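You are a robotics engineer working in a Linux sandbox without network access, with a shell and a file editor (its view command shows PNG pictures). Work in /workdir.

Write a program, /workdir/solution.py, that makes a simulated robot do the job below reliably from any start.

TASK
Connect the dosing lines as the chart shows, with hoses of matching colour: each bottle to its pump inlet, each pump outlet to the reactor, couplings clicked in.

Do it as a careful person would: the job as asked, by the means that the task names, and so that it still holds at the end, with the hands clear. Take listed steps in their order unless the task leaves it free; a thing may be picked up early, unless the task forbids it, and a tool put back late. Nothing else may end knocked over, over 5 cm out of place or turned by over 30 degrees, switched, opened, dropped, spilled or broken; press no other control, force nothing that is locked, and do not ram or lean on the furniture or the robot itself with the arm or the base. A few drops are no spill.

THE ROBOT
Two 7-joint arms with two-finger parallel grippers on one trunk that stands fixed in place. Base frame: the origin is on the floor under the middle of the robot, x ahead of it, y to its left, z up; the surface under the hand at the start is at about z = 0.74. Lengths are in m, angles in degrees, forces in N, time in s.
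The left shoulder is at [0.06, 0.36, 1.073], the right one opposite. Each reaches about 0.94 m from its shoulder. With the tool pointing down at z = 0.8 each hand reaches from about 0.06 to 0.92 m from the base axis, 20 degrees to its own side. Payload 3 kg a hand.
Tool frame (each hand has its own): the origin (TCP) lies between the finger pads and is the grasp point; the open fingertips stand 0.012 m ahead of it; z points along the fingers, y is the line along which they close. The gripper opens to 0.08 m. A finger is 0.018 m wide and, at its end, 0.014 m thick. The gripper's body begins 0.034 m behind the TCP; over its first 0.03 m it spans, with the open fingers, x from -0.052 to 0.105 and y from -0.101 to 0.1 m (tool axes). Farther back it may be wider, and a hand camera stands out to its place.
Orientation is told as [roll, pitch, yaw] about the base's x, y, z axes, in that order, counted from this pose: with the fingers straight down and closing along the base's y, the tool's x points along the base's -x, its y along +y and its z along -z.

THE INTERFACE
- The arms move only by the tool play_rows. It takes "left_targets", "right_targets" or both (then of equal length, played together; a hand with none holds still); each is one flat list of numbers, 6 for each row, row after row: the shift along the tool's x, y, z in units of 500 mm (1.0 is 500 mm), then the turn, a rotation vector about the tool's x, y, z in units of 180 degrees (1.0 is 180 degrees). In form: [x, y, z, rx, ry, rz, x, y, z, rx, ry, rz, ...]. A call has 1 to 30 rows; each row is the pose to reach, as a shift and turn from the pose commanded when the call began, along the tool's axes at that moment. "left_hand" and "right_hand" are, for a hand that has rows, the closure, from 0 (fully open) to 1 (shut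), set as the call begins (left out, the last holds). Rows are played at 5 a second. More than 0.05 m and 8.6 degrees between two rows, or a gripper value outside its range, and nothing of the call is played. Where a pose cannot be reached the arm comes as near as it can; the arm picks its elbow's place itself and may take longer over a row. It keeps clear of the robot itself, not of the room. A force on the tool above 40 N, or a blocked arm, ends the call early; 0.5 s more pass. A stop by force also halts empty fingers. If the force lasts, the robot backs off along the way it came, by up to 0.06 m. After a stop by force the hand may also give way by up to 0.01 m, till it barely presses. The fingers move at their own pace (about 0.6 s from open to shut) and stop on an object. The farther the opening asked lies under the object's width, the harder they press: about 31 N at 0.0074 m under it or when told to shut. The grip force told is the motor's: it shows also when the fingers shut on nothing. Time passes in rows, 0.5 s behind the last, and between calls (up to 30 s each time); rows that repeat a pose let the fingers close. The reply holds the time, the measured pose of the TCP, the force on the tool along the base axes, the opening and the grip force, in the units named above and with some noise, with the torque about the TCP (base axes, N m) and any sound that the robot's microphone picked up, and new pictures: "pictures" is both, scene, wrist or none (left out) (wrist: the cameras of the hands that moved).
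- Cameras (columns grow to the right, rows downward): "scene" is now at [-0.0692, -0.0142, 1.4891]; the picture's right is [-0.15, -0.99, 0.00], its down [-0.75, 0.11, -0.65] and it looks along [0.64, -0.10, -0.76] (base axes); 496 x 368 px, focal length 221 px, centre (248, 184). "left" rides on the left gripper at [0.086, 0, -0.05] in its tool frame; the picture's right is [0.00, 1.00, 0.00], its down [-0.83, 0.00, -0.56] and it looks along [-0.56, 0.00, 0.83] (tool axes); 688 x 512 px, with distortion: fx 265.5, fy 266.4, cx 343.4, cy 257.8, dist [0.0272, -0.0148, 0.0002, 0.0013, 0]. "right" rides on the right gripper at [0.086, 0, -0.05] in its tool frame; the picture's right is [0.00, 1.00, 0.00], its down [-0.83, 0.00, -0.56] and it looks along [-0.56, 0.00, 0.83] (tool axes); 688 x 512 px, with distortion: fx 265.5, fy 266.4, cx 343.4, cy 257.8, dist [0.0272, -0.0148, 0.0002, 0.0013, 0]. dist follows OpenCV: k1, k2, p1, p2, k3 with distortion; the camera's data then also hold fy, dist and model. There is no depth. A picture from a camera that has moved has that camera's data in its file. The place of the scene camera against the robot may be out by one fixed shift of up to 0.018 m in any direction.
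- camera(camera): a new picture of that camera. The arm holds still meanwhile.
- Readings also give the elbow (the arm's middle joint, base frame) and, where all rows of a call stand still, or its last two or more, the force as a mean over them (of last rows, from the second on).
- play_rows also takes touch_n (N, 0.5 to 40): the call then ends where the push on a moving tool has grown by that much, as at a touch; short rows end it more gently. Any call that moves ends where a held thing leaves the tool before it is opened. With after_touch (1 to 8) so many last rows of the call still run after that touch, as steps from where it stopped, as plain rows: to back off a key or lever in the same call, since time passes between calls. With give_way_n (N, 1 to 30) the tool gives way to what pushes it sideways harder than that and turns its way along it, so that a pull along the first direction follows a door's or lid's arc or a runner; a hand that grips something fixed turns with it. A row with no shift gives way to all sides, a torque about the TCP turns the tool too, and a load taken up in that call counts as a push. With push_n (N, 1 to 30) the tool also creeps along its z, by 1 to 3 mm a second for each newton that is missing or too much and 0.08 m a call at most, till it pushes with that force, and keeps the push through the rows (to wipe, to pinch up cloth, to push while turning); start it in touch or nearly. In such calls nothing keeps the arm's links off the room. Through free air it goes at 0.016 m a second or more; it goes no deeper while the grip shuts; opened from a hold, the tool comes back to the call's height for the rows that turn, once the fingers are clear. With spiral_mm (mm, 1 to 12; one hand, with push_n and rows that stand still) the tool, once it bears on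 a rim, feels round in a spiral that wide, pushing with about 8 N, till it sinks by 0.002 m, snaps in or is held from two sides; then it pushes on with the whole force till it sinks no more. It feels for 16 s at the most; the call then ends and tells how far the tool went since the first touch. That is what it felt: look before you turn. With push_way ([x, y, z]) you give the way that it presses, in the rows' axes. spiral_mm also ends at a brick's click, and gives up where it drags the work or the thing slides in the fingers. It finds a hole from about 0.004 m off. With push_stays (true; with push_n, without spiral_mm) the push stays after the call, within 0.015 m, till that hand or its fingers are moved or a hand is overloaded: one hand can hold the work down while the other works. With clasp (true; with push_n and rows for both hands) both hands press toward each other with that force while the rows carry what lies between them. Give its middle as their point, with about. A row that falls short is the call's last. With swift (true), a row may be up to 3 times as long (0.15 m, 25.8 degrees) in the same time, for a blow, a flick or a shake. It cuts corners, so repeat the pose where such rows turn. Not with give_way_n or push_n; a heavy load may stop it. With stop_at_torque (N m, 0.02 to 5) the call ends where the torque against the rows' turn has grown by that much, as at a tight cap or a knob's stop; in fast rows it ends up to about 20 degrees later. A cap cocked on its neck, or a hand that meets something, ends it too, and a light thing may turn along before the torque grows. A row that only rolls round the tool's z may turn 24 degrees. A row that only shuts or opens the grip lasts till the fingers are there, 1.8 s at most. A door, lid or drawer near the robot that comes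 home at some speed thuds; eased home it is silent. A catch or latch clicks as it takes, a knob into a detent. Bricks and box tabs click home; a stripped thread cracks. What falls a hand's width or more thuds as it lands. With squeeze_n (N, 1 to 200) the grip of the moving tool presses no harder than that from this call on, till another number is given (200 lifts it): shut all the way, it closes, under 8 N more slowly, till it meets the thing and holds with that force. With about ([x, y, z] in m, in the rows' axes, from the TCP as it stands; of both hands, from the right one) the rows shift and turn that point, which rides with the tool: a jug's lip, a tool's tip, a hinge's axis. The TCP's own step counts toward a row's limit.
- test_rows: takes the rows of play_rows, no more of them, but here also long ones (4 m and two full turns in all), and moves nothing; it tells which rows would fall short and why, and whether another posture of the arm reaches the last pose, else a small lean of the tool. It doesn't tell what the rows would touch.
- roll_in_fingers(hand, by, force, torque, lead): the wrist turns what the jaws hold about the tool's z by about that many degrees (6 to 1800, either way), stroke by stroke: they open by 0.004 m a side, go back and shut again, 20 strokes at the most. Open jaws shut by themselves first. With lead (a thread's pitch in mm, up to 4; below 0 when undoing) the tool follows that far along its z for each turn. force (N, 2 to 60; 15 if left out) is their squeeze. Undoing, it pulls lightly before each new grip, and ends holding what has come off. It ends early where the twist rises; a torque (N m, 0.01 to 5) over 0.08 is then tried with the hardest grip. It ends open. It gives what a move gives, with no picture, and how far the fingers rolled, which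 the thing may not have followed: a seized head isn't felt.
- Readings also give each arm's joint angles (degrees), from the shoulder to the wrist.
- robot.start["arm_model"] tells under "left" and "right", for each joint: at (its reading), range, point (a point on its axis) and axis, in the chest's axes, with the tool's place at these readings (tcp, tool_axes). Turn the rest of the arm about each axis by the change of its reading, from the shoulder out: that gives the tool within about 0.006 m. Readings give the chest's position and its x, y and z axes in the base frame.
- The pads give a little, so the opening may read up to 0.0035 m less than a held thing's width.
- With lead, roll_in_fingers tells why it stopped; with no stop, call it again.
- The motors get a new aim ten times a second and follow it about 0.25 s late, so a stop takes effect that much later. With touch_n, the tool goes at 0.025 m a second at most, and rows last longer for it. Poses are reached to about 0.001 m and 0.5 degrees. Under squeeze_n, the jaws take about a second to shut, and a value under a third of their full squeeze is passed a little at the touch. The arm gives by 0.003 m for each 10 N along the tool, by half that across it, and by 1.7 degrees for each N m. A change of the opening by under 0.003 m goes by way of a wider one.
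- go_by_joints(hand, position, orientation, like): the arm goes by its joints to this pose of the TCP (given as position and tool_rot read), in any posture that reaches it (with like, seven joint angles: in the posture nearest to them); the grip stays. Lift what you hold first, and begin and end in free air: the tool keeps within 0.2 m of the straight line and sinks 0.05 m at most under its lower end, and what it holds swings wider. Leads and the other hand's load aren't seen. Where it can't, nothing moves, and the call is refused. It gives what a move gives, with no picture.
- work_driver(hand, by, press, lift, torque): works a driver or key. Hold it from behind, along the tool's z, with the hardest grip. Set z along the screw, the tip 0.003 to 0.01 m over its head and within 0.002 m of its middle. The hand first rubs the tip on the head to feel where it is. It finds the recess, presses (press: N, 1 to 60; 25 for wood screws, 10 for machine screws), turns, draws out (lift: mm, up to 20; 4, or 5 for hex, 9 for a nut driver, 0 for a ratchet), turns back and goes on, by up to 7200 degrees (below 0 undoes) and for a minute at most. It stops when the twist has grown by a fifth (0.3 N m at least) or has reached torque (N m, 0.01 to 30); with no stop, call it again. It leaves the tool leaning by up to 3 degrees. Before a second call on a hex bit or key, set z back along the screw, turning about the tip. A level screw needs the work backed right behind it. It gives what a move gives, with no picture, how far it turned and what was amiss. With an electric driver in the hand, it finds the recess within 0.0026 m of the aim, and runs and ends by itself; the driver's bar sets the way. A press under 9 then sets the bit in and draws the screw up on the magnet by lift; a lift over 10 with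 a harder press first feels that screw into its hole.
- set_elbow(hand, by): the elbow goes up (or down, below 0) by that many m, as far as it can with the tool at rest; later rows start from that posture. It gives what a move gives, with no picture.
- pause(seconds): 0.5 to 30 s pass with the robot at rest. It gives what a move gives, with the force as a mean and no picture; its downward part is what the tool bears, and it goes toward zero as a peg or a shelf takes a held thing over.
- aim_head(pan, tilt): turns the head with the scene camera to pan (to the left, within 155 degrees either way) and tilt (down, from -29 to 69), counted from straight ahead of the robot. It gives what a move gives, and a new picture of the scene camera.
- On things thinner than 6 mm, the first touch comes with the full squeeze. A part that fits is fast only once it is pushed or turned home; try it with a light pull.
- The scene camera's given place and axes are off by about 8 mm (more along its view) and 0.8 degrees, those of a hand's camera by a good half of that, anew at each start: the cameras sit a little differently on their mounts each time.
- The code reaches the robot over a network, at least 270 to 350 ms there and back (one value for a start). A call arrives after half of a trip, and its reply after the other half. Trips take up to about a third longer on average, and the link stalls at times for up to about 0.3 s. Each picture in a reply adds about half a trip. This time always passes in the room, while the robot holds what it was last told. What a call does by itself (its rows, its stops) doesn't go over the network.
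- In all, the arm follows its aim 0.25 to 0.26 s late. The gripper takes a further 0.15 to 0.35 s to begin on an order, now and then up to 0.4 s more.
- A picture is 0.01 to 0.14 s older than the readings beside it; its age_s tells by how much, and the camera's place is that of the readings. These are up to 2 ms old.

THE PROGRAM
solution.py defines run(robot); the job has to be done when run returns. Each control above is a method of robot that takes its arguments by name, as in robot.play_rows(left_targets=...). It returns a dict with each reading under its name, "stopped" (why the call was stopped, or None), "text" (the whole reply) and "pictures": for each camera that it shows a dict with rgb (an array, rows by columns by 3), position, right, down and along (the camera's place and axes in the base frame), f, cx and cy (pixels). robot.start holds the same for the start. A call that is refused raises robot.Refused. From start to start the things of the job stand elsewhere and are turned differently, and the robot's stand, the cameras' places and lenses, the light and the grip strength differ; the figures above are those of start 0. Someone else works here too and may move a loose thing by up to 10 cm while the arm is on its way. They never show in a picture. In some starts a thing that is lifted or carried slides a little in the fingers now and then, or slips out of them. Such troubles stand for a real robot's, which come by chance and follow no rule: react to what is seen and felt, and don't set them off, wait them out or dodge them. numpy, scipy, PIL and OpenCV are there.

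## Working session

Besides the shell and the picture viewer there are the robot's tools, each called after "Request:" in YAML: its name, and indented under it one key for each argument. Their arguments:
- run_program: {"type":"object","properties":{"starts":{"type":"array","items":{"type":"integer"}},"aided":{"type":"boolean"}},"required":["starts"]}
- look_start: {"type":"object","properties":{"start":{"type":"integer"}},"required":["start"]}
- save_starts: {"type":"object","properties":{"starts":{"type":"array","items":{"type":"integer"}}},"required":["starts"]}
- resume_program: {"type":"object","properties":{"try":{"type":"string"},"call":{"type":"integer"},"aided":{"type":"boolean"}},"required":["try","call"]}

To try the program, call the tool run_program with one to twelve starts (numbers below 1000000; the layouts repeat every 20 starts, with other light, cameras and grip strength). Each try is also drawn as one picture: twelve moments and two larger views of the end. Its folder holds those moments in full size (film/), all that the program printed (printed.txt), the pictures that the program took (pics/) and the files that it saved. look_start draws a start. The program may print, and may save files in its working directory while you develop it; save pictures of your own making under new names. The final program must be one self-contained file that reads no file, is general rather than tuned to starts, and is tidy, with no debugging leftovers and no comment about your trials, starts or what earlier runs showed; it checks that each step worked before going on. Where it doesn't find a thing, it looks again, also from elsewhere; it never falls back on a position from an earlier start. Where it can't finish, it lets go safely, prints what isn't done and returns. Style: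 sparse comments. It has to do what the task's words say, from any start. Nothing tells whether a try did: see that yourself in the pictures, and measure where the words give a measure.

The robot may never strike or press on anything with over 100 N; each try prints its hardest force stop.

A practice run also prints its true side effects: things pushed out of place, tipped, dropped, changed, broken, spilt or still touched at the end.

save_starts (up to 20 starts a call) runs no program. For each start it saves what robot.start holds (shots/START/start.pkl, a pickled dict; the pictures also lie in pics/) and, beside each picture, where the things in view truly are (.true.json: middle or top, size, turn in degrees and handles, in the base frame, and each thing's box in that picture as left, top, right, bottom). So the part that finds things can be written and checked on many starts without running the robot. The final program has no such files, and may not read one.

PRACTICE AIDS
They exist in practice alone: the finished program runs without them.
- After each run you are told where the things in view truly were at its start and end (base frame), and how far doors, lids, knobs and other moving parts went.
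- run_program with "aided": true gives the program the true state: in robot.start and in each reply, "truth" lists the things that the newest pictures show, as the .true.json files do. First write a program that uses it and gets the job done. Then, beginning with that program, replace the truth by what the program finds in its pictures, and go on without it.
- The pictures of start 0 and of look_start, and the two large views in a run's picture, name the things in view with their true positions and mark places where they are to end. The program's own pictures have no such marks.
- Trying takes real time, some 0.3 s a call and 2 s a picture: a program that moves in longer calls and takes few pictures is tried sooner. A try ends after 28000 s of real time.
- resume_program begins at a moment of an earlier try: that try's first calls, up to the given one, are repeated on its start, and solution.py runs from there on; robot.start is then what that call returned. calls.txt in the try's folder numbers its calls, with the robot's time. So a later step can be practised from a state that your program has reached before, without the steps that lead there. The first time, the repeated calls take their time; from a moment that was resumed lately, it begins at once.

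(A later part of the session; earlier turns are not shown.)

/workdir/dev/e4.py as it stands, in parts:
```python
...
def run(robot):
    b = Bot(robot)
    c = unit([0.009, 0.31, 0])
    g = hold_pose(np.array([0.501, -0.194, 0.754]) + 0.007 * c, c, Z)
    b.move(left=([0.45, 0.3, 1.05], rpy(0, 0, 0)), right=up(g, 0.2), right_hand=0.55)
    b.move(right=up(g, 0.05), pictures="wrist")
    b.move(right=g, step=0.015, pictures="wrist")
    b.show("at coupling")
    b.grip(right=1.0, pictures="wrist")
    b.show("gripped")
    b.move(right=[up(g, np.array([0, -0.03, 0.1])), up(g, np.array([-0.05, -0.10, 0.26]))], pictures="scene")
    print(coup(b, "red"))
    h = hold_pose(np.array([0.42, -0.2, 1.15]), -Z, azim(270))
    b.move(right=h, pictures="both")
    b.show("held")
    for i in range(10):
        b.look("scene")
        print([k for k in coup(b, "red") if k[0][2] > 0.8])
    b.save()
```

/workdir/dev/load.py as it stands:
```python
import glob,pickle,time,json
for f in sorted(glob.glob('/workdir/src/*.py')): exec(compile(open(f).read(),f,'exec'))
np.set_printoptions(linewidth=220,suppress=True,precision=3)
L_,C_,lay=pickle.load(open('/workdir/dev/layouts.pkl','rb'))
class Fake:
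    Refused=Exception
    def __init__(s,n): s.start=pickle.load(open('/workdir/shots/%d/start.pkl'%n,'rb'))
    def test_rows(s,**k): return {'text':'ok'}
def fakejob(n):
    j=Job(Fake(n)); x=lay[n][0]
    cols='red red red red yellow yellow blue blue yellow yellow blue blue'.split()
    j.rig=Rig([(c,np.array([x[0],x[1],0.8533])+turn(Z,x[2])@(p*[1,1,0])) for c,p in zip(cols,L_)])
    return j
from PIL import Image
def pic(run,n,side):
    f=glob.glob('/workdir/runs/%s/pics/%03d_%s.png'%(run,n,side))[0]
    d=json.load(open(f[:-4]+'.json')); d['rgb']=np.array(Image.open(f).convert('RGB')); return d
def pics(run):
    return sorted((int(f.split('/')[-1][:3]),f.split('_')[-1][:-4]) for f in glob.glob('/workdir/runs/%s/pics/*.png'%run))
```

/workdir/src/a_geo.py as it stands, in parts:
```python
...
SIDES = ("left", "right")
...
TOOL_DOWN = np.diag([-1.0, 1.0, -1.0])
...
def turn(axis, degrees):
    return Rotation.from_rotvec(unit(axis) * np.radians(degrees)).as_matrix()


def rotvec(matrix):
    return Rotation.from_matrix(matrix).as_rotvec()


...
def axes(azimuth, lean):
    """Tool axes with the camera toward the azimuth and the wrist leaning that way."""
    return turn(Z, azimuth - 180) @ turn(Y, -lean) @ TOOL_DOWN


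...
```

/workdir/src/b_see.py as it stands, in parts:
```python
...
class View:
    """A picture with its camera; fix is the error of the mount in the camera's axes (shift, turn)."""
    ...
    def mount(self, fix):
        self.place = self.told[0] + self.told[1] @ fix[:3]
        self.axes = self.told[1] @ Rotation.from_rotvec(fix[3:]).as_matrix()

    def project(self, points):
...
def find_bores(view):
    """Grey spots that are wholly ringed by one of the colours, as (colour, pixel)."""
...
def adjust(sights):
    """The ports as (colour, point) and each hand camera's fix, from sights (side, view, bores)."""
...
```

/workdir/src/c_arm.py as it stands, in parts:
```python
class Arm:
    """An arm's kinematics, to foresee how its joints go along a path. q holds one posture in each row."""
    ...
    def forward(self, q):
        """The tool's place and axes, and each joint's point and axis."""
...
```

```bash
cd /workdir && cat runs/016_start12/pics/062_left.json; cat > dev/t24.py <<'EOF'
exec(open('dev/load.py').read())
fix,lines,log=pickle.load(open('runs/016_start12/log.pkl','rb'))
print(log[3][3].keys())
for t in log[2][3]['truth']: print(t)
EOF
python3 dev/t24.py | cut -c1-300
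```

```text
{"position": [0.367, 0.0874, 1.0396], "right": [0.9658, 0.2592, -0.0001], "down": [0.0535, -0.1986, 0.9786], "along": [0.2537, -0.9452, -0.2057], "f": 265.5, "cx": 343.4, "cy": 257.8, "fy": 266.4, "dist": [0.0272, -0.0148, 0.0002, 0.0013, 0], "model": "radial", "age_s": 0.02}dict_keys(['stopped', 'clock', 'left_position', 'left_tool_rot', 'left_contact_force', 'left_moment', 'left_finger_gap', 'left_grasp_force', 'left_joint angles', 'left_elbow', 'right_position', 'right_tool_rot', 'right_contact_force', 'right_moment', 'right_finger_gap', 'right_grasp_force', 'right_j
{'name': 'red hose', 'centre': [0.303, 0.247, 0.75], 'corners': [[0.301, 0.402, 0.754], [0.305, 0.092, 0.754], [0.305, 0.092, 0.754], [0.301, 0.402, 0.754]], 'top_z': 0.754}
{'name': 'red coupling', 'centre': [0.3, 0.427, 0.754], 'size': [0.016, 0.016, 0.04], 'yaw': 135.0, 'tilt': 90, 'foot_top_z': [0.746, 0.762]}
{'name': 'red coupling', 'centre': [0.305, 0.067, 0.754], 'size': [0.016, 0.016, 0.04], 'yaw': 133.0, 'tilt': 90, 'foot_top_z': [0.746, 0.762]}
{'name': 'yellow hose', 'centre': [0.35, 0.248, 0.75], 'corners': [[0.348, 0.403, 0.754], [0.352, 0.093, 0.754], [0.352, 0.093, 0.754], [0.348, 0.403, 0.754]], 'top_z': 0.754}
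{'name': 'yellow coupling', 'centre': [0.347, 0.428, 0.754], 'size': [0.016, 0.016, 0.04], 'yaw': 135.0, 'tilt': 90, 'foot_top_z': [0.746, 0.762]}
{'name': 'yellow coupling', 'centre': [0.352, 0.068, 0.754], 'size': [0.016, 0.016, 0.04], 'yaw': 133.0, 'tilt': 90, 'foot_top_z': [0.746, 0.762]}
{'name': 'blue hose', 'centre': [0.397, 0.248, 0.75], 'corners': [[0.395, 0.403, 0.754], [0.399, 0.093, 0.754], [0.399, 0.093, 0.754], [0.395, 0.403, 0.754]], 'top_z': 0.754}
{'name': 'blue coupling', 'centre': [0.394, 0.428, 0.754], 'size': [0.016, 0.016, 0.04], 'yaw': 135.0, 'tilt': 90, 'foot_top_z': [0.746, 0.762]}
{'name': 'blue coupling', 'centre': [0.399, 0.068, 0.754], 'size': [0.016, 0.016, 0.04], 'yaw': 133.0, 'tilt': 90, 'foot_top_z': [0.746, 0.762]}
{'name': 'yellow hose', 'centre': [0.3, -0.209, 0.75], 'corners': [[0.296, -0.054, 0.754], [0.304, -0.364, 0.754], [0.304, -0.364, 0.754], [0.296, -0.054, 0.754]], 'top_z': 0.754}
{'name': 'yellow coupling', 'centre': [0.296, -0.029, 0.754], 'size': [0.016, 0.016, 0.04], 'yaw': 136.0, 'tilt': 90, 'foot_top_z': [0.746, 0.762]}
{'name': 'yellow coupling', 'centre': [0.305, -0.389, 0.754], 'size': [0.016, 0.016, 0.04], 'yaw': 134.0, 'tilt': 90, 'foot_top_z': [0.746, 0.762]}
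{'name': 'blue hose', 'centre': [0.347, -0.208, 0.75], 'corners': [[0.343, -0.053, 0.754], [0.351, -0.363, 0.754], [0.351, -0.363, 0.754], [0.343, -0.053, 0.754]], 'top_z': 0.754}
{'name': 'blue coupling', 'centre': [0.343, -0.028, 0.754], 'size': [0.016, 0.016, 0.04], 'yaw': 136.0, 'tilt': 90, 'foot_top_z': [0.746, 0.762]}
{'name': 'blue coupling', 'centre': [0.352, -0.388, 0.754], 'size': [0.016, 0.016, 0.04], 'yaw': 134.0, 'tilt': 90, 'foot_top_z': [0.746, 0.762]}
{'name': 'red hose', 'centre': [0.394, -0.207, 0.75], 'corners': [[0.39, -0.052, 0.754], [0.398, -0.362, 0.754], [0.398, -0.362, 0.754], [0.39, -0.052, 0.754]], 'top_z': 0.754}
```

```bash
cd /workdir && cat > dev/t24.py <<'EOF'
exec(open('dev/load.py').read())
np.set_printoptions(precision=1)
fix,lines,log=pickle.load(open('runs/016_start12/log.pkl','rb'))
print([k for k in log[2][3]['truth'] if 'hose' not in k['name'] and 'coupling' not in k['name']])
for side in SIDES:
  for n,control,who,r in log:
    if control!='camera' or n<37: continue
    p=np.array(r[side+'_position']); A=Rotation.from_euler('xyz',r[side+'_tool_rot'],degrees=True).as_matrix()@TOOL_DOWN
    k=[t for t in r.get('truth',[]) if t['name']=='blue coupling']
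    if not k: continue
    t=min(k,key=lambda t:np.linalg.norm(t['centre']-p))
    if np.linalg.norm(t['centre']-p)>0.05: continue
    az=np.degrees(np.arctan2(*(-A[:,2])[[1,0]]))
    H=turn(Z,az)
    print(side,n,who,'world',(t['centre']-p)*1000,'az frame',(t['centre']-p)@H*1000,'tool',(t['centre']-p)@A*1000,t['tilt'],r[side+'_tool_rot'],r[side+'_joint angles'])
# FK of model versus readings
st=pickle.load(open('shots/12/start.pkl','rb'))
for side in SIDES:
  arm=Arm(st['arm_model'][side],st['chest position'])
  for n,control,who,r in log:
    if control!='camera': continue
    p,A,_,_=arm.forward(np.array([r[side+'_joint angles']]))
    B=Rotation.from_euler('xyz',r[side+'_tool_rot'],degrees=True).as_matrix()@TOOL_DOWN
    print(side,n,(p[0]-r[side+'_position'])*1000,np.degrees(rotvec(A[0]@B.T)))
EOF
python3 dev/t24.py | cut -c1-300
```

```text
[]
left 50 ['_logged', 'look'] world [  1.3 -10.9 -18.2] az frame [-10.9   1.6 -18.2] tool [ 4.8 -1.6 20.6] 2 [0.1, -43.9, -75.1] [74.8, -13.1, -21.9, 144.6, 60.2, 12.8, -78.9]
left 52 ['_logged', 'look'] world [  2.4 -10.9 -18.3] az frame [-11.1   0.5 -18.3] tool [ 4.7 -0.5 20.9] 2 [0.1, -43.9, -75.1] [74.8, -13.1, -21.9, 144.7, 60.2, 12.8, -78.9]
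left 54 ['_logged', 'look'] world [  1.7 -10.2 -18.6] az frame [-10.3   1.1 -18.6] tool [ 4.9 -1.1 20.7] 1 [0.2, -42.3, -75.0] [76.9, 9.1, -24.0, 134.8, 102.8, 17.6, -117.4]
left 55 ['_logged', 'look'] world [  2.7 -10.2 -18.6] az frame [-10.6   0.1 -18.6] tool [ 4.7 -0.1 20.9] 1 [0.2, -42.3, -75.0] [76.9, 9.1, -24.0, 134.8, 102.8, 17.6, -117.4]
left 63 ['_logged', 'look'] world [  9.   -4.2 -18. ] az frame [ -9.9   0.  -18. ] tool [ 4.8 -0.  20. ] 2 [0.2, -42.3, -25.2] [73.9, 29.5, -29.3, 112.1, 126.1, -5.5, -100.1]
left 69 ['_logged', 'look'] world [  8.2  -4.2 -16.5] az frame [ -9.2   0.4 -16.5] tool [ 4.1 -0.4 18.4] 5 [0.0, -41.7, -24.9] [73.6, 29.0, -28.4, 113.2, 121.2, -5.7, -95.0]
left 76 ['_logged', 'look'] world [  2.8 -10.7 -13.4] az frame [-11.1   0.1 -13.4] tool [ 0.7 -0.1 17.4] 2 [-0.1, -41.8, -74.9] [122.2, 24.3, -72.3, 136.7, 106.5, 34.1, -110.5]
left 77 ['_logged', 'look'] world [  2.8 -10.7 -13.4] az frame [-11.1   0.1 -13.4] tool [ 0.7 -0.1 17.4] 2 [-0.1, -41.8, -74.9] [122.2, 24.3, -72.3, 136.7, 106.5, 34.1, -110.5]
left 80 ['_logged', 'look'] world [  3.   -9.5 -13.7] az frame [-10.   -0.4 -13.7] tool [ 1.6  0.4 16.9] 2 [0.0, -41.4, -74.9] [128.8, 37.4, -80.4, 137.5, 109.7, 45.0, -105.3]
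left 81 ['_logged', 'look'] world [  3.  -10.5 -13.7] az frame [-10.9  -0.2 -13.7] tool [ 0.9  0.2 17.5] 2 [0.0, -41.4, -74.9] [128.8, 37.4, -80.4, 137.5, 109.7, 45.0, -105.3]
right 37 ['_logged', 'look'] world [  3.3   5.4 -20. ] az frame [ -6.1   1.8 -20. ] tool [ 9.5 -1.8 18.6] 0 [0.1, -43.9, 75.0] [57.5, -13.0, -4.5, 144.4, 64.5, 15.9, -80.5]
right 39 ['_logged', 'look'] world [  1.3   5.7 -20.1] az frame [ -5.8  -0.2 -20.1] tool [ 9.7  0.2 18.5] 0 [0.1, -43.9, 75.0] [57.5, -13.0, -4.5, 144.4, 64.5, 15.9, -80.5]
right 46 ['_logged', 'look'] world [  0.7   4.7 -20.6] az frame [ -4.8  -0.1 -20.6] tool [ 9.8  0.1 18.7] 3 [0.1, -40.5, 79.9] [37.8, -41.7, -12.2, 131.9, 25.8, 65.3, -59.1]
right 48 ['_logged', 'look'] world [  0.7   4.8 -20.5] az frame [ -4.8  -0.1 -20.5] tool [ 9.6  0.1 18.7] 3 [0.1, -40.5, 79.9] [37.8, -41.7, -12.2, 131.9, 25.8, 65.3, -59.1]
right 50 ['_logged', 'look'] world [  0.7   4.7 -20.6] az frame [ -4.8  -0.1 -20.6] tool [ 9.8  0.1 18.7] 3 [0.1, -40.5, 79.9] [37.8, -41.7, -12.2, 131.9, 25.8, 65.3, -59.1]
right 52 ['_logged', 'look'] world [  0.7   4.6 -20.6] az frame [ -4.7  -0.1 -20.6] tool [ 9.8  0.1 18.7] 3 [0.1, -40.5, 79.9] [37.8, -41.7, -12.2, 131.9, 25.8, 65.3, -59.1]
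right 54 ['_logged', 'look'] world [  1.1   4.1 -20.3] az frame [ -4.2   0.4 -20.3] tool [10.  -0.4 18.2] 3 [0.1, -40.5, 79.9] [37.3, -40.0, -30.3, 161.6, 28.3, 42.3, -88.4]
right 55 ['_logged', 'look'] world [  1.1   4.1 -20.3] az frame [ -4.2   0.4 -20.3] tool [10.  -0.4 18.2] 3 [0.1, -40.5, 79.9] [37.3, -40.0, -30.3, 161.6, 28.3, 42.3, -88.4]
right 63 ['_logged', 'look'] world [ -0.2   5.3 -20.9] az frame [ -5.3  -0.7 -20.9] tool [ 9.5  0.7 19.4] 3 [0.0, -40.2, 84.9] [55.9, -14.9, -44.5, 145.8, 44.8, 41.6, -107.0]
right 69 ['_logged', 'look'] world [ -0.2   5.3 -20.9] az frame [ -5.3  -0.7 -20.9] tool [ 9.5  0.7 19.4] 3 [0.0, -40.2, 85.0] [55.9, -14.9, -44.5, 145.8, 44.8, 41.7, -107.0]
right 76 ['_logged', 'look'] world [  1.1   5.  -20.9] az frame [ -5.1   0.2 -20.9] tool [ 9.5 -0.2 19.3] 3 [-0.1, -40.1, 79.8] [38.8, -40.4, -31.3, 161.6, 26.5, 41.5, -86.7]
right 77 ['_logged', 'look'] world [  1.1   5.  -20.9] az frame [ -5.1   0.2 -20.9] tool [ 9.5 -0.2 19.3] 3 [-0.1, -40.1, 79.8] [38.8, -40.4, -31.3, 161.6, 26.5, 41.5, -86.7]
right 80 ['_logged', 'look'] world [  0.5   4.4 -20.2] az frame [ -4.4  -0.3 -20.2] tool [ 9.7  0.3 18.3] 3 [-0.1, -40.2, 80.4] [39.0, -40.4, -31.8, 161.6, 26.3, 41.7, -87.3]
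right 81 ['_logged', 'look'] world [  0.5   4.4 -20.2] az frame [ -4.4  -0.3 -20.2] tool [ 9.7  0.3 18.3] 3 [-0.1, -40.2, 80.4] [39.0, -40.4, -31.8, 161.6, 26.3, 41.7, -87.3]
left 3 [0.2 0.1 0. ] [-0.   0.   0.1]
left 5 [ 0.3 -0.1  0.5] [-0.  0.  0.]
left 7 [ 0.7  0.1 -0.4] [0.  0.  0.1]
left 9 [-0.1  0.  -0.6] [0.1 0.1 0. ]
left 13 [ 0.3 -0.1 -0.3] [ 0.  -0.  -0.1]
left 15 [ 0.3 -0.3 -0.2] [ 0.  -0.  -0.1]
left 17 [ 0.1  0.5 -0.2] [ 0. -0.  0.]
left 19 [ 0.3 -0.2 -0.2] [ 0.  -0.  -0.1]
left 23 [0.5 0.2 0.3] [-0.  -0.1  0. ]
left 24 [0.5 0.2 0.3] [-0.  -0.1  0. ]
left 26 [ 0.3  0.2 -0.1] [0. 0. 0.]
left 33 [0.4 0.1 0.4] [-0.  -0.   0.1]
left 35 [0.4 0.1 0.4] [-0.  -0.   0.1]
left 37 [ 0.4 -0.   0.4] [-0.  -0.   0.1]
left 39 [0.4 0.1 0.4] [-0.  -0.   0.1]
left 46 [ 0.  -0.1 -0.2] [0.  0.1 0. ]
left 48 [ 0.4 -0.1  0.9] [-0.1 -0.1 -0. ]
left 50 [ 0.6 -0.1  0.4] [-0.  -0.1 -0. ]
left 52 [ 0.3  0.4 -0.6] [ 0.1 -0.  -0. ]
left 54 [-0.1 -0.1  0.1] [ 0.  0. -0.]
left 55 [-0.1 -0.1  0.1] [ 0.  0. -0.]
left 63 [0.2 0.9 0. ] [ 0. -0.  0.]
left 69 [0.2 0.3 0.7] [-0. -0. -0.]
left 76 [-0.   0.  -0.4] [ 0.  0. -0.]
left 77 [-0.   0.  -0.4] [ 0.  0. -0.]
left 80 [0.5 0.1 0. ] [ 0.1  0.  -0. ]
left 81 [0.5 0.1 0. ] [ 0.1  0.  -0. ]
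right 3 [0.4 0.4 0.5] [-0.  -0.   0.1]
right 5 [0.4 0.4 0.5] [-0.  -0.   0.1]
right 7 [0.4 0.3 0.5] [-0.  -0.   0.1]
right 9 [0.4 0.2 0.4] [-0. -0. -0.]
right 13 [-0.2  0.5 -0.5] [-0.  -0.   0.1]
right 15 [0.1 0.2 0.2] [ 0.  0. -0.]
right 17 [-0.1  0.  -0.3] [-0.   0.1  0.1]
right 19 [ 0.7 -0.7  0.2] [ 0.   0.  -0.1]
right 23 [-0.1  0.2 -0.4] [-0.   0.1 -0.1]
right 24 [-0.1  0.2 -0.4] [-0.   0.1 -0.1]
right 26 [ 0.4 -0.1  0.5] [-0.  -0.1 -0. ]
right 33 [ 0.4 -0.4 -0. ] [ 0.  -0.  -0.1]
right 35 [ 0.7 -0.2  0.5] [ 0.1  0.  -0.1]
right 37 [0.  0.1 0.1] [-0. -0.  0.]
right 39 [0.  0.4 0. ] [-0. -0.  0.]
right 46 [0.  0.2 0. ] [-0.  -0.1  0. ]
right 48 [0.  0.3 0.1] [-0.  -0.1  0. ]
right 50 [0.  0.2 0. ] [-0.  -0.1  0. ]
right 52 [0.  0.1 0. ] [-0.  -0.1  0. ]
right 54 [ 0.4 -0.4 -0.8] [ 0.1  0.1 -0.1]
right 55 [ 0.4 -0.4 -0.8] [ 0.1  0.1 -0.1]
right 63 [ 0.1 -0.1 -0. ] [ 0.  -0.  -0.1]
right 69 [-0.2  0.1 -0. ] [ 0.   0.  -0.1]
right 76 [0.3 0.3 0.3] [0.  0.  0.1]
right 77 [0.3 0.3 0.3] [0.  0.  0.1]
right 80 [ 0.3 -0.2 -0.1] [-0.  -0.1 -0. ]
right 81 [ 0.3 -0.2 -0.1] [-0.  -0.1 -0. ]
```

```bash
cd /workdir && cat > dev/t25.py <<'EOF'
exec(open('dev/load.py').read())
np.set_printoptions(precision=2)
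run='016_start12'
fix,lines,log=pickle.load(open('runs/016_start12/log.pkl','rb'))
for n,control,who,r in log[:19]:
    s='left' if n<11 else 'right'
    print(n,control,r['clock'],r[s+'_position'],r[s+'_tool_rot'])
P=[(n,s) for n,s in pics(run) if s!='scene'][:10]
for n,s in P: 
    d=pic(run,n,s); print(n,s,d['position'],d['along'],d.get('age_s'),d['f'],d['fy'],d['cx'],d['cy'],d['dist'])
for f in glob.glob('shots/12/pics/*scene*.true.json')+glob.glob('shots/12/*scene*.true.json'):
    T=json.load(open(f))
    T=T if isinstance(T,list) else list(T.values())[0]
    for t in T:
        if 'hose' not in t['name'] and 'coupling' not in t['name']: print(t)
EOF
python3 dev/t25.py | cut -c1-250
```

```text
1 go_by_joints 3.7 [0.5635, 0.3241, 1.0933] [0.0, 0.0, 0.0]
2 play_rows 7.3 [0.4986, 0.1316, 1.0047] [0.2, -14.8, -69.9]
3 camera 7.3 [0.4986, 0.1316, 1.0047] [0.2, -14.8, -69.9]
4 play_rows 11.4 [0.4821, 0.0298, 1.011] [-0.1, 0.1, -0.2]
5 camera 11.4 [0.4821, 0.0298, 1.011] [-0.1, 0.1, -0.2]
6 play_rows 14.9 [0.5196, 0.0101, 1.018] [-0.2, 10.3, 50.0]
7 camera 14.9 [0.5196, 0.0101, 1.018] [-0.2, 10.3, 50.0]
8 play_rows 18.4 [0.5361, 0.108, 0.968] [-0.3, 49.6, 89.7]
9 camera 18.4 [0.5361, 0.108, 0.968] [-0.3, 49.6, 89.7]
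10 play_rows 20.9 [0.5366, 0.1079, 1.1089] [-0.3, 49.4, 89.8]
11 go_by_joints 25.9 [0.4501, -0.4204, 1.15] [0.0, -0.1, 90.1]
12 play_rows 29.2 [0.4986, -0.0722, 1.0041] [-0.1, -14.8, 69.8]
13 camera 29.2 [0.4986, -0.0722, 1.0041] [-0.1, -14.8, 69.8]
14 play_rows 33.4 [0.4826, 0.0299, 1.011] [0.1, 0.0, 0.2]
15 camera 33.4 [0.4826, 0.0299, 1.011] [0.1, 0.0, 0.2]
16 play_rows 36.9 [0.52, 0.0496, 1.0177] [-0.1, 10.0, -49.9]
17 camera 36.9 [0.52, 0.0496, 1.0177] [-0.1, 10.0, -49.9]
18 play_rows 40.6 [0.5355, -0.0474, 0.9665] [0.4, 50.0, -89.9]
19 camera 40.6 [0.5355, -0.0474, 0.9665] [0.4, 50.0, -89.9]
0 left [0.4775, 0.325, 1.1434] [0.561, 0.0002, -0.8278] 0.02 265.5 266.4 343.4 257.8 [0.0272, -0.0148, 0.0002, 0.0013, 0]
0 right [0.48, -0.1106, 1.1476] [0.5611, 0.0003, -0.8278] 0.018 265.5 266.4 343.4 257.8 [0.0272, -0.0148, 0.0002, 0.0013, 0]
4 left [0.4658, 0.2225, 1.0308] [0.2625, -0.7078, -0.6559] 0.03 265.5 266.4 343.4 257.8 [0.0272, -0.0148, 0.0002, 0.0013, 0]
6 left [0.3965, 0.0309, 1.0613] [0.5595, -0.0038, -0.8288] 0.024 265.5 266.4 343.4 257.8 [0.0272, -0.0148, 0.0002, 0.0013, 0]
9 left [0.4712, -0.0474, 1.0825] [0.2606, 0.3079, -0.915] 0.013 265.5 266.4 343.4 257.8 [0.0272, -0.0148, 0.0002, 0.0013, 0]
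11 left [0.5363, 0.0913, 1.0658] [0.0023, -0.2649, -0.9642] 0.015 265.5 266.4 343.4 257.8 [0.0272, -0.0148, 0.0002, 0.0013, 0]
17 right [0.4644, -0.1617, 1.0326] [0.2601, 0.7081, -0.6564] 0.02 265.5 266.4 343.4 257.8 [0.0272, -0.0148, 0.0002, 0.0013, 0]
19 right [0.3957, 0.0302, 1.0633] [0.5603, 0.0027, -0.8283] 0.024 265.5 266.4 343.4 257.8 [0.0272, -0.0148, 0.0002, 0.0013, 0]
22 right [0.47, 0.1086, 1.0845] [0.2614, -0.3147, -0.9125] 0.023 265.5 266.4 343.4 257.8 [0.0272, -0.0148, 0.0002, 0.0013, 0]
24 right [0.5342, -0.0304, 1.0671] [0.003, 0.2712, -0.9625] 0.045 265.5 266.4 343.4 257.8 [0.0272, -0.0148, 0.0002, 0.0013, 0]Traceback (most recent call last):
  File "/workdir/dev/t25.py", line 14, in <module>
    for t in T:
             ^
TypeError: 'float' object is not iterable
```

```bash
cd /workdir && cat > dev/t25.py <<'EOF'
exec(open('dev/load.py').read())
np.set_printoptions(precision=2)
run='016_start12'
fix,lines,log=pickle.load(open('runs/016_start12/log.pkl','rb'))
P=[(n,s) for n,s in pics(run) if s!='scene'][2:]
C=[l for l in log if l[1]=='camera']
for (n,s),(k,control,who,r) in zip(P,C): 
    d=pic(run,n,s); v=View(d,np.zeros(6))
    p=np.array(r[s+'_position']); A=Rotation.from_euler('xyz',r[s+'_tool_rot'],degrees=True).as_matrix()@TOOL_DOWN
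    print(n,k,s,(v.place-p)@A*1000,np.degrees(rotvec(A.T@v.axes)),d['age_s'])
print(open(glob.glob('shots/12/**/*scene*.true.json',recursive=True)[0]).read()[:3000])
EOF
python3 dev/t25.py | cut -c1-3000
```

```text
4 3 left [ 86.76   0.61 -49.92] [-26.77 -26.8   86.93] 0.03
6 5 left [ 85.69   0.71 -50.15] [-26.69 -26.76  87.03] 0.024
9 7 left [ 85.48  -0.06 -50.02] [-26.74 -26.65  87.05] 0.013
11 9 left [ 85.3   -0.55 -50.67] [-26.82 -26.8   86.96] 0.015
17 13 right [ 85.35   1.1  -52.03] [-26.83 -26.69  87.01] 0.02
19 15 right [ 86.9    0.69 -52.3 ] [-26.64 -26.73  87.05] 0.024
22 17 right [ 87.76  -0.33 -52.36] [-26.64 -26.84  86.93] 0.023
24 19 right [ 87.99  -0.91 -51.65] [-26.72 -26.95  87.05] 0.045
30 23 left [ 86.47   0.46 -49.92] [-26.77 -26.87  87.01] 0.033
31 24 right [ 85.82   1.04 -51.88] [-26.91 -26.61  87.18] 0.043
34 26 left [ 86.72   0.63 -49.95] [-26.71 -26.9   87.02] 0.017
43 33 right [ 84.64   1.18 -51.61] [-26.79 -26.74  87.12] 0.043
46 35 right [ 84.71   1.13 -51.82] [-26.8  -26.73  87.11] 0.044
48 37 right [ 84.59   1.3  -51.56] [-26.82 -26.71  87.12] 0.043
51 39 right [ 84.43   1.26 -51.41] [-26.82 -26.73  87.13] 0.021
60 46 left [ 86.81   0.49 -50.51] [-26.81 -26.79  86.97] 0.016
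62 48 left [ 87.11   0.45 -50.52] [-26.81 -26.8   86.97] 0.02
65 50 left [ 86.79   0.54 -50.21] [-26.81 -26.81  86.96] 0.016
67 52 left [ 86.76   0.73 -50.18] [-26.81 -26.82  86.96] 0.027
70 54 left [ 86.69   0.37 -50.48] [-26.7  -26.81  86.98] 0.017
71 55 right [ 84.73   0.84 -51.46] [-26.85 -26.71  87.09] 0.049
81 63 left [ 86.18   0.81 -50.56] [-26.75 -26.74  86.99] 0.013
89 69 left [ 86.68   0.94 -50.71] [-26.73 -26.82  86.98] 0.035
98 76 left [ 86.68   0.38 -50.8 ] [-26.77 -26.77  86.97] 0.013
99 77 right [ 84.31   0.63 -51.52] [-26.88 -26.57  87.13] 0.036
102 80 left [ 86.76   0.62 -50.76] [-26.68 -26.84  86.96] 0.028
103 81 right [ 84.47   0.91 -51.62] [-26.75 -26.68  87.12] 0.031
{"time_s": 0.0, "things": [{"name": "red hose", "centre": [0.303, 0.247, 0.75], "corners": [[0.301, 0.402, 0.754], [0.305, 0.092, 0.754], [0.305, 0.092, 0.754], [0.301, 0.402, 0.754]], "top_z": 0.754, "box": [150, 216, 230, 219]}, {"name": "red coupling", "centre": [0.3, 0.427, 0.754], "size": [0.016, 0.016, 0.04], "yaw": 135.0, "tilt": 90, "foot_top_z": [0.746, 0.762], "box": [137, 216, 150, 220]}, {"name": "red coupling", "centre": [0.305, 0.067, 0.754], "size": [0.016, 0.016, 0.04], "yaw": 133.0, "tilt": 90, "foot_top_z": [0.746, 0.762], "box": [230, 215, 242, 219]}, {"name": "yellow hose", "centre": [0.35, 0.248, 0.75], "corners": [[0.348, 0.403, 0.754], [0.352, 0.093, 0.754], [0.352, 0.093, 0.754], [0.348, 0.403, 0.754]], "top_z": 0.754, "box": [153, 206, 230, 208]}, {"name": "yellow coupling", "centre": [0.347, 0.428, 0.754], "size": [0.016, 0.016, 0.04], "yaw": 135.0, "tilt": 90, "foot_top_z": [0.746, 0.762], "box": [141, 205, 153, 210]}, {"name": "yellow coupling", "centre": [0.352, 0.068, 0.754], "size": [0.016, 0.016, 0.04], "yaw": 133.0, "tilt": 90, "foot_top_z": [0.746, 0.762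], "box": [230, 204, 243, 208]}, {"name": "blue hose", "centre": [0.397, 0.248, 0.75], "corners": [[0.395, 0.403, 0.754], [0.399, 0.093, 0.754], [0.399, 0.093, 0.754], [0.395, 0.403, 0.754]], "top_z": 0.754, "box": [156, 196, 231, 198]}, {"name": "blue coupling", "centre": [0.394, 0.428, 0.754], "size": [0.016, 0.016, 0.04], "yaw": 135.0, "tilt": 90, "foot_top_z": [0.746, 0.762], "box": [144, 195, 156, 200]}, {"name": "blue coupling", "centre": [0.399, 0.068, 0.754], "size": [0.016, 0.016, 0.04], "yaw": 133.0, "tilt": 90, "foot_top_z": [0.746, 0.762], "box": [231, 194, 243, 198]}, {"name": "yellow hose", "centre": [0.3, -0.209, 0.75], "corners": [[0.296, -0.054, 0.754], [0.304, -0.364, 0.754], [0.304, -0.364, 0.754], [0.296, -0.054, 0.754]], "top_z": 0.754, "box": [270, 216, 352, 220]}, {"name": "yellow coupling", "centre": [0.296, -0.029, 0.754], "size": [0.016, 0.016, 0.04], "yaw": 136.0, "tilt": 90, "foot_top_z": [0.746, 0.762], "box": [257, 217, 270, 221]}, {"name": "yellow coupling", "centre": [0.305, -0.389, 0.754], "size": [0.016, 0.016, 0.04], "yaw": 134.0, "tilt": 90, "foot_top_z": [0.746, 0.762], "box": [352, 215, 364, 219]}, {"name": "blue hose", "centre": [0.347, -0.208, 0.75], "corners": [[0.343, -0.053, 0.754], [0.351, -0.363, 0.754], [0.351, -0.363, 0.754], [0.343, -0.053, 0.754]], "top_z": 0.754, "box": [269, 205, 348, 209]}, {"name": "blue coupling", "centre": [0.343, -0.028, 0.754], "size": [0.016, 0.016, 0.04], "yaw": 136.0, "tilt": 90, "foot_top_z": [0.746, 0.762], "box": [257, 206, 269, 210]}, {"name": "blue coupling", "centre": [0.352, -0.388, 0.754], "size": [0.016, 0.016, 0.04], "yaw": 134.0, "tilt": 90, "foot_top_z": [0.746, 0.762], "box": [348, 204, 360, 208]}, {"name": "red hose", "centre": [0.394, -0.207, 0.75], "corners": [[0.39, -0.052, 0.754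], [0.398, -0.362, 0.754], [0.398, -0.362, 0.754], [0.39, -0.052, 0.754]], "top_z": 0.754, "bo
```

```bash
cd /workdir && cat > dev/t25.py <<'EOF'
exec(open('dev/load.py').read())
np.set_printoptions(precision=2)
run='016_start12'
fix,lines,log=pickle.load(open('runs/016_start12/log.pkl','rb'))
P=[(n,s) for n,s in pics(run) if s!='scene'][2:]
C=[l for l in log if l[1]=='camera']
M=np.array([[0,1,0],[-0.83,0,-0.56],[-0.56,0,0.83]]).T; M=Rotation.from_matrix(M).as_matrix()
for side in SIDES:
  for (n,s),(k,control,who,r) in zip(P,C): 
    if s!=side: continue
    d=pic(run,n,s); v=View(d,np.zeros(6))
    p=np.array(r[s+'_position']); A=Rotation.from_euler('xyz',r[s+'_tool_rot'],degrees=True).as_matrix()@TOOL_DOWN
    print(n,k,s,(v.place-p-A@[0.086,0,-0.05])*1000,np.degrees(rotvec(v.axes@(A@M).T)),np.degrees(rotvec((A@M).T@v.axes)),d['age_s'])
for n in range(20):
    st=pickle.load(open('shots/%d/start.pkl'%n,'rb')); out=[]
    for s in SIDES:
        v=View(st['pictures'][s],np.zeros(6)); r=st
        p=np.array(r[s+'_position']); A=Rotation.from_euler('xyz',r[s+'_tool_rot'],degrees=True).as_matrix()@TOOL_DOWN
        out+=[(v.place-p-A@[0.086,0,-0.05])*1000,np.degrees(rotvec((A@M).T@v.axes))]
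    d=st['pictures']['left']; e=st['pictures']['right']
    print(n,*out,d['f'],d['cx'],e['f'],e['cx'])
EOF
python3 dev/t25.py | cut -c1-3000
```

```text
4 3 left [ 0.33  0.88 -0.27] [-0.22  0.02  0.11] [-0.2   0.02 -0.14] 0.03
6 5 left [0.31 0.71 0.15] [-0.06 -0.11  0.05] [-0.12 -0.02 -0.07] 0.024
9 7 left [ 0.38  0.36 -0.07] [ 0.1  -0.01  0.05] [-0.08  0.07 -0.02] 0.013
11 9 left [ 0.55  0.96 -0.1 ] [0.23 0.07 0.09] [-0.23  0.04 -0.1 ] 0.015
30 23 left [0.46 0.47 0.05] [-0.23  0.06  0.06] [-0.24 -0.04 -0.07] 0.033
34 26 left [ 0.61  0.73 -0.05] [-0.22  0.12  0.01] [-0.22 -0.09 -0.08] 0.017
60 46 left [ 0.23  1.03 -0.19] [-0.23  0.02  0.06] [-0.21  0.04 -0.09] 0.016
62 48 left [ 0.13  1.23 -0.39] [-0.24  0.02  0.06] [-0.22  0.04 -0.09] 0.02
65 50 left [ 0.33  0.83 -0.39] [-0.25  0.03  0.05] [-0.23  0.03 -0.11] 0.016
67 52 left [ 0.53  0.83 -0.39] [-0.25  0.03  0.05] [-0.23  0.03 -0.1 ] 0.027
70 54 left [ 0.14  0.9  -0.1 ] [-0.18  0.08 -0.01] [-0.16 -0.04 -0.12] 0.017
81 63 left [-0.12  0.95  0.3 ] [-0.13 -0.1   0.05] [-0.15  0.03 -0.09] 0.013
89 69 left [-0.49  1.26  0.08] [-0.18 -0.12  0.  ] [-0.19 -0.03 -0.11] 0.035
98 76 left [0.1  1.1  0.15] [-0.2   0.04  0.05] [-0.18  0.03 -0.1 ] 0.013
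102 80 left [0.32 1.19 0.07] [-0.2   0.11 -0.02] [-0.17 -0.06 -0.15] 0.028
17 13 right [-1.    0.49  2.13] [ 0.17 -0.02  0.11] [-0.17  0.11 -0.04] 0.02
19 15 right [-0.9   0.69  2.3 ] [-0.07 -0.07  0.03] [-0.07 -0.04 -0.06] 0.024
22 17 right [-1.11  0.8   2.63] [-0.2   0.02  0.14] [-0.14 -0.08 -0.19] 0.023
24 19 right [-0.92  0.02  2.58] [-0.25  0.11  0.09] [-0.25 -0.13 -0.05] 0.045
31 24 right [-1.05  0.65  1.77] [ 0.14  0.19 -0.09] [-0.15  0.15  0.15] 0.043
43 33 right [-1.17  0.17  2.11] [0.17 0.01 0.01] [-0.16  0.02  0.05] 0.043
46 35 right [-1.17 -0.03  2.21] [0.16 0.   0.02] [-0.16  0.03  0.04] 0.044
48 37 right [-1.27  0.27  2.11] [0.17 0.02 0.04] [-0.16  0.05  0.06] 0.043
51 39 right [-1.17  0.47  2.11] [0.18 0.03 0.03] [-0.17  0.04  0.06] 0.021
71 55 right [-0.82  0.17  1.93] [0.19 0.03 0.07] [-0.18  0.08  0.04] 0.049
99 77 right [-0.56  0.43  2.25] [0.13 0.11 0.14] [-0.11  0.18  0.09] 0.036
103 81 right [-0.88  0.27  2.22] [0.1  0.03 0.02] [-0.09  0.03  0.04] 0.031
0 [ 0.2 -0.2  0.3] [-0.14 -0.04  0.05] [0.1 0.3 1.9] [-0.15 -0.05  0.04] 265.5 343.4 265.5 343.4
1 [-0.8 -0.2 -0.2] [-0.25 -0.01 -0.06] [-0.1 -0.9  1.5] [-0.24  0.01 -0.07] 265.5 343.4 265.5 343.4
2 [ 0.5  0.1 -0.2] [-0.2   0.03  0.06] [-0.5  1.1  2.4] [-0.18  0.03  0.07] 265.5 343.4 265.5 343.4
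3 [-1.2 -0.4  0.2] [-0.22  0.01 -0.02] [-0.  -0.9  2.2] [-0.22 -0.   -0.01] 265.5 343.4 265.5 343.4
4 [-0.1  0.3  0. ] [-0.25 -0.01 -0.08] [-1.   0.3  1.8] [-0.25 -0.02 -0.06] 265.5 343.4 265.5 343.4
5 [-1.   0.  -0.1] [-0.22  0.09  0.  ] [-0.2 -1.2  2.4] [-0.22  0.11 -0.  ] 265.5 343.4 265.5 343.4
6 [-0.1 -0.6  0.2] [-0.28 -0.01 -0.07] [0.7 0.  2.1] [-0.27  0.01 -0.04] 265.5 343.4 265.5 343.4
7 [-0.7 -0.4  0. ] [-0.2   0.11 -0.05] [ 0.5 -0.9  2.2] [-0.21  0.1  -0.03] 265.5 343.4 265.5 343.4
8 [0.5 0.5 0.2] [-0.11  0.07 -0.07] [-1.   0.4  2.1] [-0.12  0.08 -0.06] 265.5 343.4 265.5 343.4
9 [-0.2 -0.7  0.3] [-0.14 -0.   -0.09] [ 0.9  -0.05  2.3 ] [-0.14 -0.06 -0.  ] 265.5 343.4 265.5 343.4
10 [ 0.2 -0.3  0.2] [-0.25 -0.   -0.01] [0.1 0.3 1.8] [-0.26  0.01  0.01] 265.5 343.4 265.5 343.4
11 [-0.1  0.4  0.2] [-0.15  0.03 -0.07] [-1.2 -0.3  1.9] [-0.15  0.03 -0.08] 265.5 343.4 265.5 343.4
12 [0.1 0.8 0. ] [-0.12  0.01 -0.11] [-0.8  0.7  2.4] [-0.12  0.02 -0.12] 265.5 343.4 265.5 343.4
13 [-0.6 -0.7  0. ] [-0.2   0.03 -0.08] [ 0.8 -0.7  2.1] [-0.17 -0.   -0.09] 265.5 343.4 265.5 343.4
14 [-0.8 -0.5  0. ] [-0.14 -0.01 -0.09] [ 0.7 -1.2  2.4] [-0.15 -0.01 -0.1 ] 265.5 343.4 265.5 343.4
15 [0.4 0.1 0. ] [-0.22  0.07 -0.03] [-0.5  1.2  2.1] [-0.21  0.06 -0.02] 265.5 343.4 265.5 343.4
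16 [0.4 0.1 0. ] [-0.21  0.11 -0.02] [-0.5  1.   1.9] [-0.22  0.11 -0.  ] 265.5 343.4 265.5 343.4
17 [ 0.4 -0.2 -0.1] [-0.13  0.09 -0.15] [-0.1  0.8  1.8] [-0.09  0.08 -0.15] 265.5 343.4 265.5 343.4
18 [-0.5 -0.3  0.1] [-0.25  0.   -0.01] [ 0.4 -0.6  1.4] [-0.25  0.03 -0.02] 265.5 343.4 265.5 343.4
19 [-0.3 -0.4  0.2] [-0.29  0.01  0.09] [ 0.5 -0.4  2. ] [-0.3  -0.01  0.11] 265.5 343.4 265.5 343.4
```

```bash
cd /workdir && cat > dev/t26.py <<'EOF'
exec(open('dev/load.py').read())
np.set_printoptions(precision=2)
run='016_start12'
P=[(n,s) for n,s in pics(run) if s!='scene'][:10]
S=[(s,View(pic(run,n,s),np.zeros(6))) for n,s in P]; S=[(s,v,find_bores(v)) for s,v in S]
ports,fix=adjust(S); Q0=np.array([p[1] for p in ports])
obs=[]
for k,(s,v,b) in enumerate(S):
    for c,px in b:
        d=np.linalg.norm(v.project(Q0)-px,axis=1)
        if d.min()<4: obs.append((k,d.argmin(),px))
base=[(v.told[0].copy(),v.lens.copy(),v.dist.copy()) for s,v,b in S]
pt=np.array([0,0.022,0.095])
def solve(name,off,intr,k1):
    def res(x):
        R=[]
        for k,(s,v,b) in enumerate(S):
            i=SIDES.index(s)
            v.told=(base[k][0]+(x[12:15]*(i==1) if off else 0),v.told[1])
            v.lens=base[k][1].copy(); v.dist=base[k][2].copy()
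            if intr:
                z=x[15+4*i:19+4*i]*1000
                v.lens[0,0]+=z[0]; v.lens[1,1]+=z[0]; v.lens[0,2]+=z[1]; v.lens[1,2]+=z[2]
                if k1: v.dist[0]+=z[3]/100
            v.mount(x[6*i:6*i+6]); R.append(v.project(x[23:].reshape(-1,3)))
        return np.array([R[k][j]-px for k,j,px in obs])
    usual=np.r_[np.tile([0.005]*3+[0.01]*3,2),[0.01]*3,[0.005]*8]
    x=least_squares(lambda x:np.r_[res(x).ravel()/0.3,x[:23]/usual],np.r_[np.zeros(23),Q0.ravel()],loss='soft_l1',x_scale=0.001).x
    r=res(x); ks=np.array([o[0] for o in obs])
    print(name,'rms %.3f'%np.sqrt((r**2).mean()),'off',x[12:15]*1000,'intr',x[15:23]*1000,'\n  centre',x[23:].reshape(-1,3).mean(0)*1000,'at coupling',[1000*(x[6*i:6*i+3]+np.cross(x[6*i+3:6*i+6],pt)) for i in (0,1)])
    print('   ',*[r[ks==k].mean(0) for k in range(len(S))])
solve('plain',0,0,0); solve('offset',1,0,0); solve('intr',0,1,1); solve('both',1,1,1)
print('true centre',(np.r_[lay[12][0][:2],0.8533]+turn(Z,lay[12][0][2])@(L_.mean(0)*[1,1,0]))*1000)
EOF
python3 dev/t26.py | cut -c1-3000
```

```text
plain rms 0.454 off [ 0. -0. -0.] intr [-0. -0.  0.  0.  0. -0. -0. -0.] 
  centre [536.3   23.84 853.04] at coupling [array([-1.89,  2.64, -5.24]), array([-6.3,  4.5, -5.6])]
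    [-0.08  0.  ] [-0.07  0.04] [-1.67  0.04] [-0.29 -0.34] [0.34 0.33] [ 0.34 -0.13] [-1.27 -0.09] [-0.    0.09] [ 0.27 -0.17] [0.21 0.07]
offset rms 0.100 off [ 1.62 -0.13 -2.44] intr [ 0.  0. -0. -0. -0.  0.  0.  0.] 
  centre [537.24  23.21 851.69] at coupling [array([-2.87,  2.68, -3.85]), array([-7.09,  4.64, -6.67])]
    [-0.    0.03] [0.03 0.02] [ 0.07 -0.05] [-0.11 -0.1 ] [-0.02  0.12] [ 0.1  -0.05] [-0.08  0.01] [ 0.06 -0.06] [-0.08  0.02] [ 0.05 -0.01]
intr rms 0.375 off [ 0. -0. -0.] intr [-3.87 -2.24 -0.86  0.17  1.27 -0.56  0.5   0.09] 
  centre [536.13  23.68 853.26] at coupling [array([-3.75,  1.86, -2.03]), array([-7.32,  4.93, -7.13])]
    [-0.11  0.03] [-0.04  0.05] [-1.2   0.09] [-0.31 -0.28] [0.27 0.23] [ 0.5  -0.02] [-0.71 -0.08] [-0.02  0.05] [ 0.17 -0.06] [ 0.26 -0.04]
both rms 0.095 off [ 1.69 -0.14 -2.6 ] intr [ 0.22  0.35  0.26  0.05 -0.46  0.04  0.15  0.  ] 
  centre [537.28  23.19 851.61] at coupling [array([-2.58,  2.88, -4.04]), array([-7.04,  4.72, -6.36])]
    [-0.01  0.03] [0.03 0.03] [ 0.06 -0.07] [-0.08 -0.08] [-0.02  0.12] [ 0.1  -0.05] [-0.06  0.01] [ 0.07 -0.05] [-0.08  0.01] [ 0.04 -0.01]
true centre [533.97  27.41 853.3 ]
```

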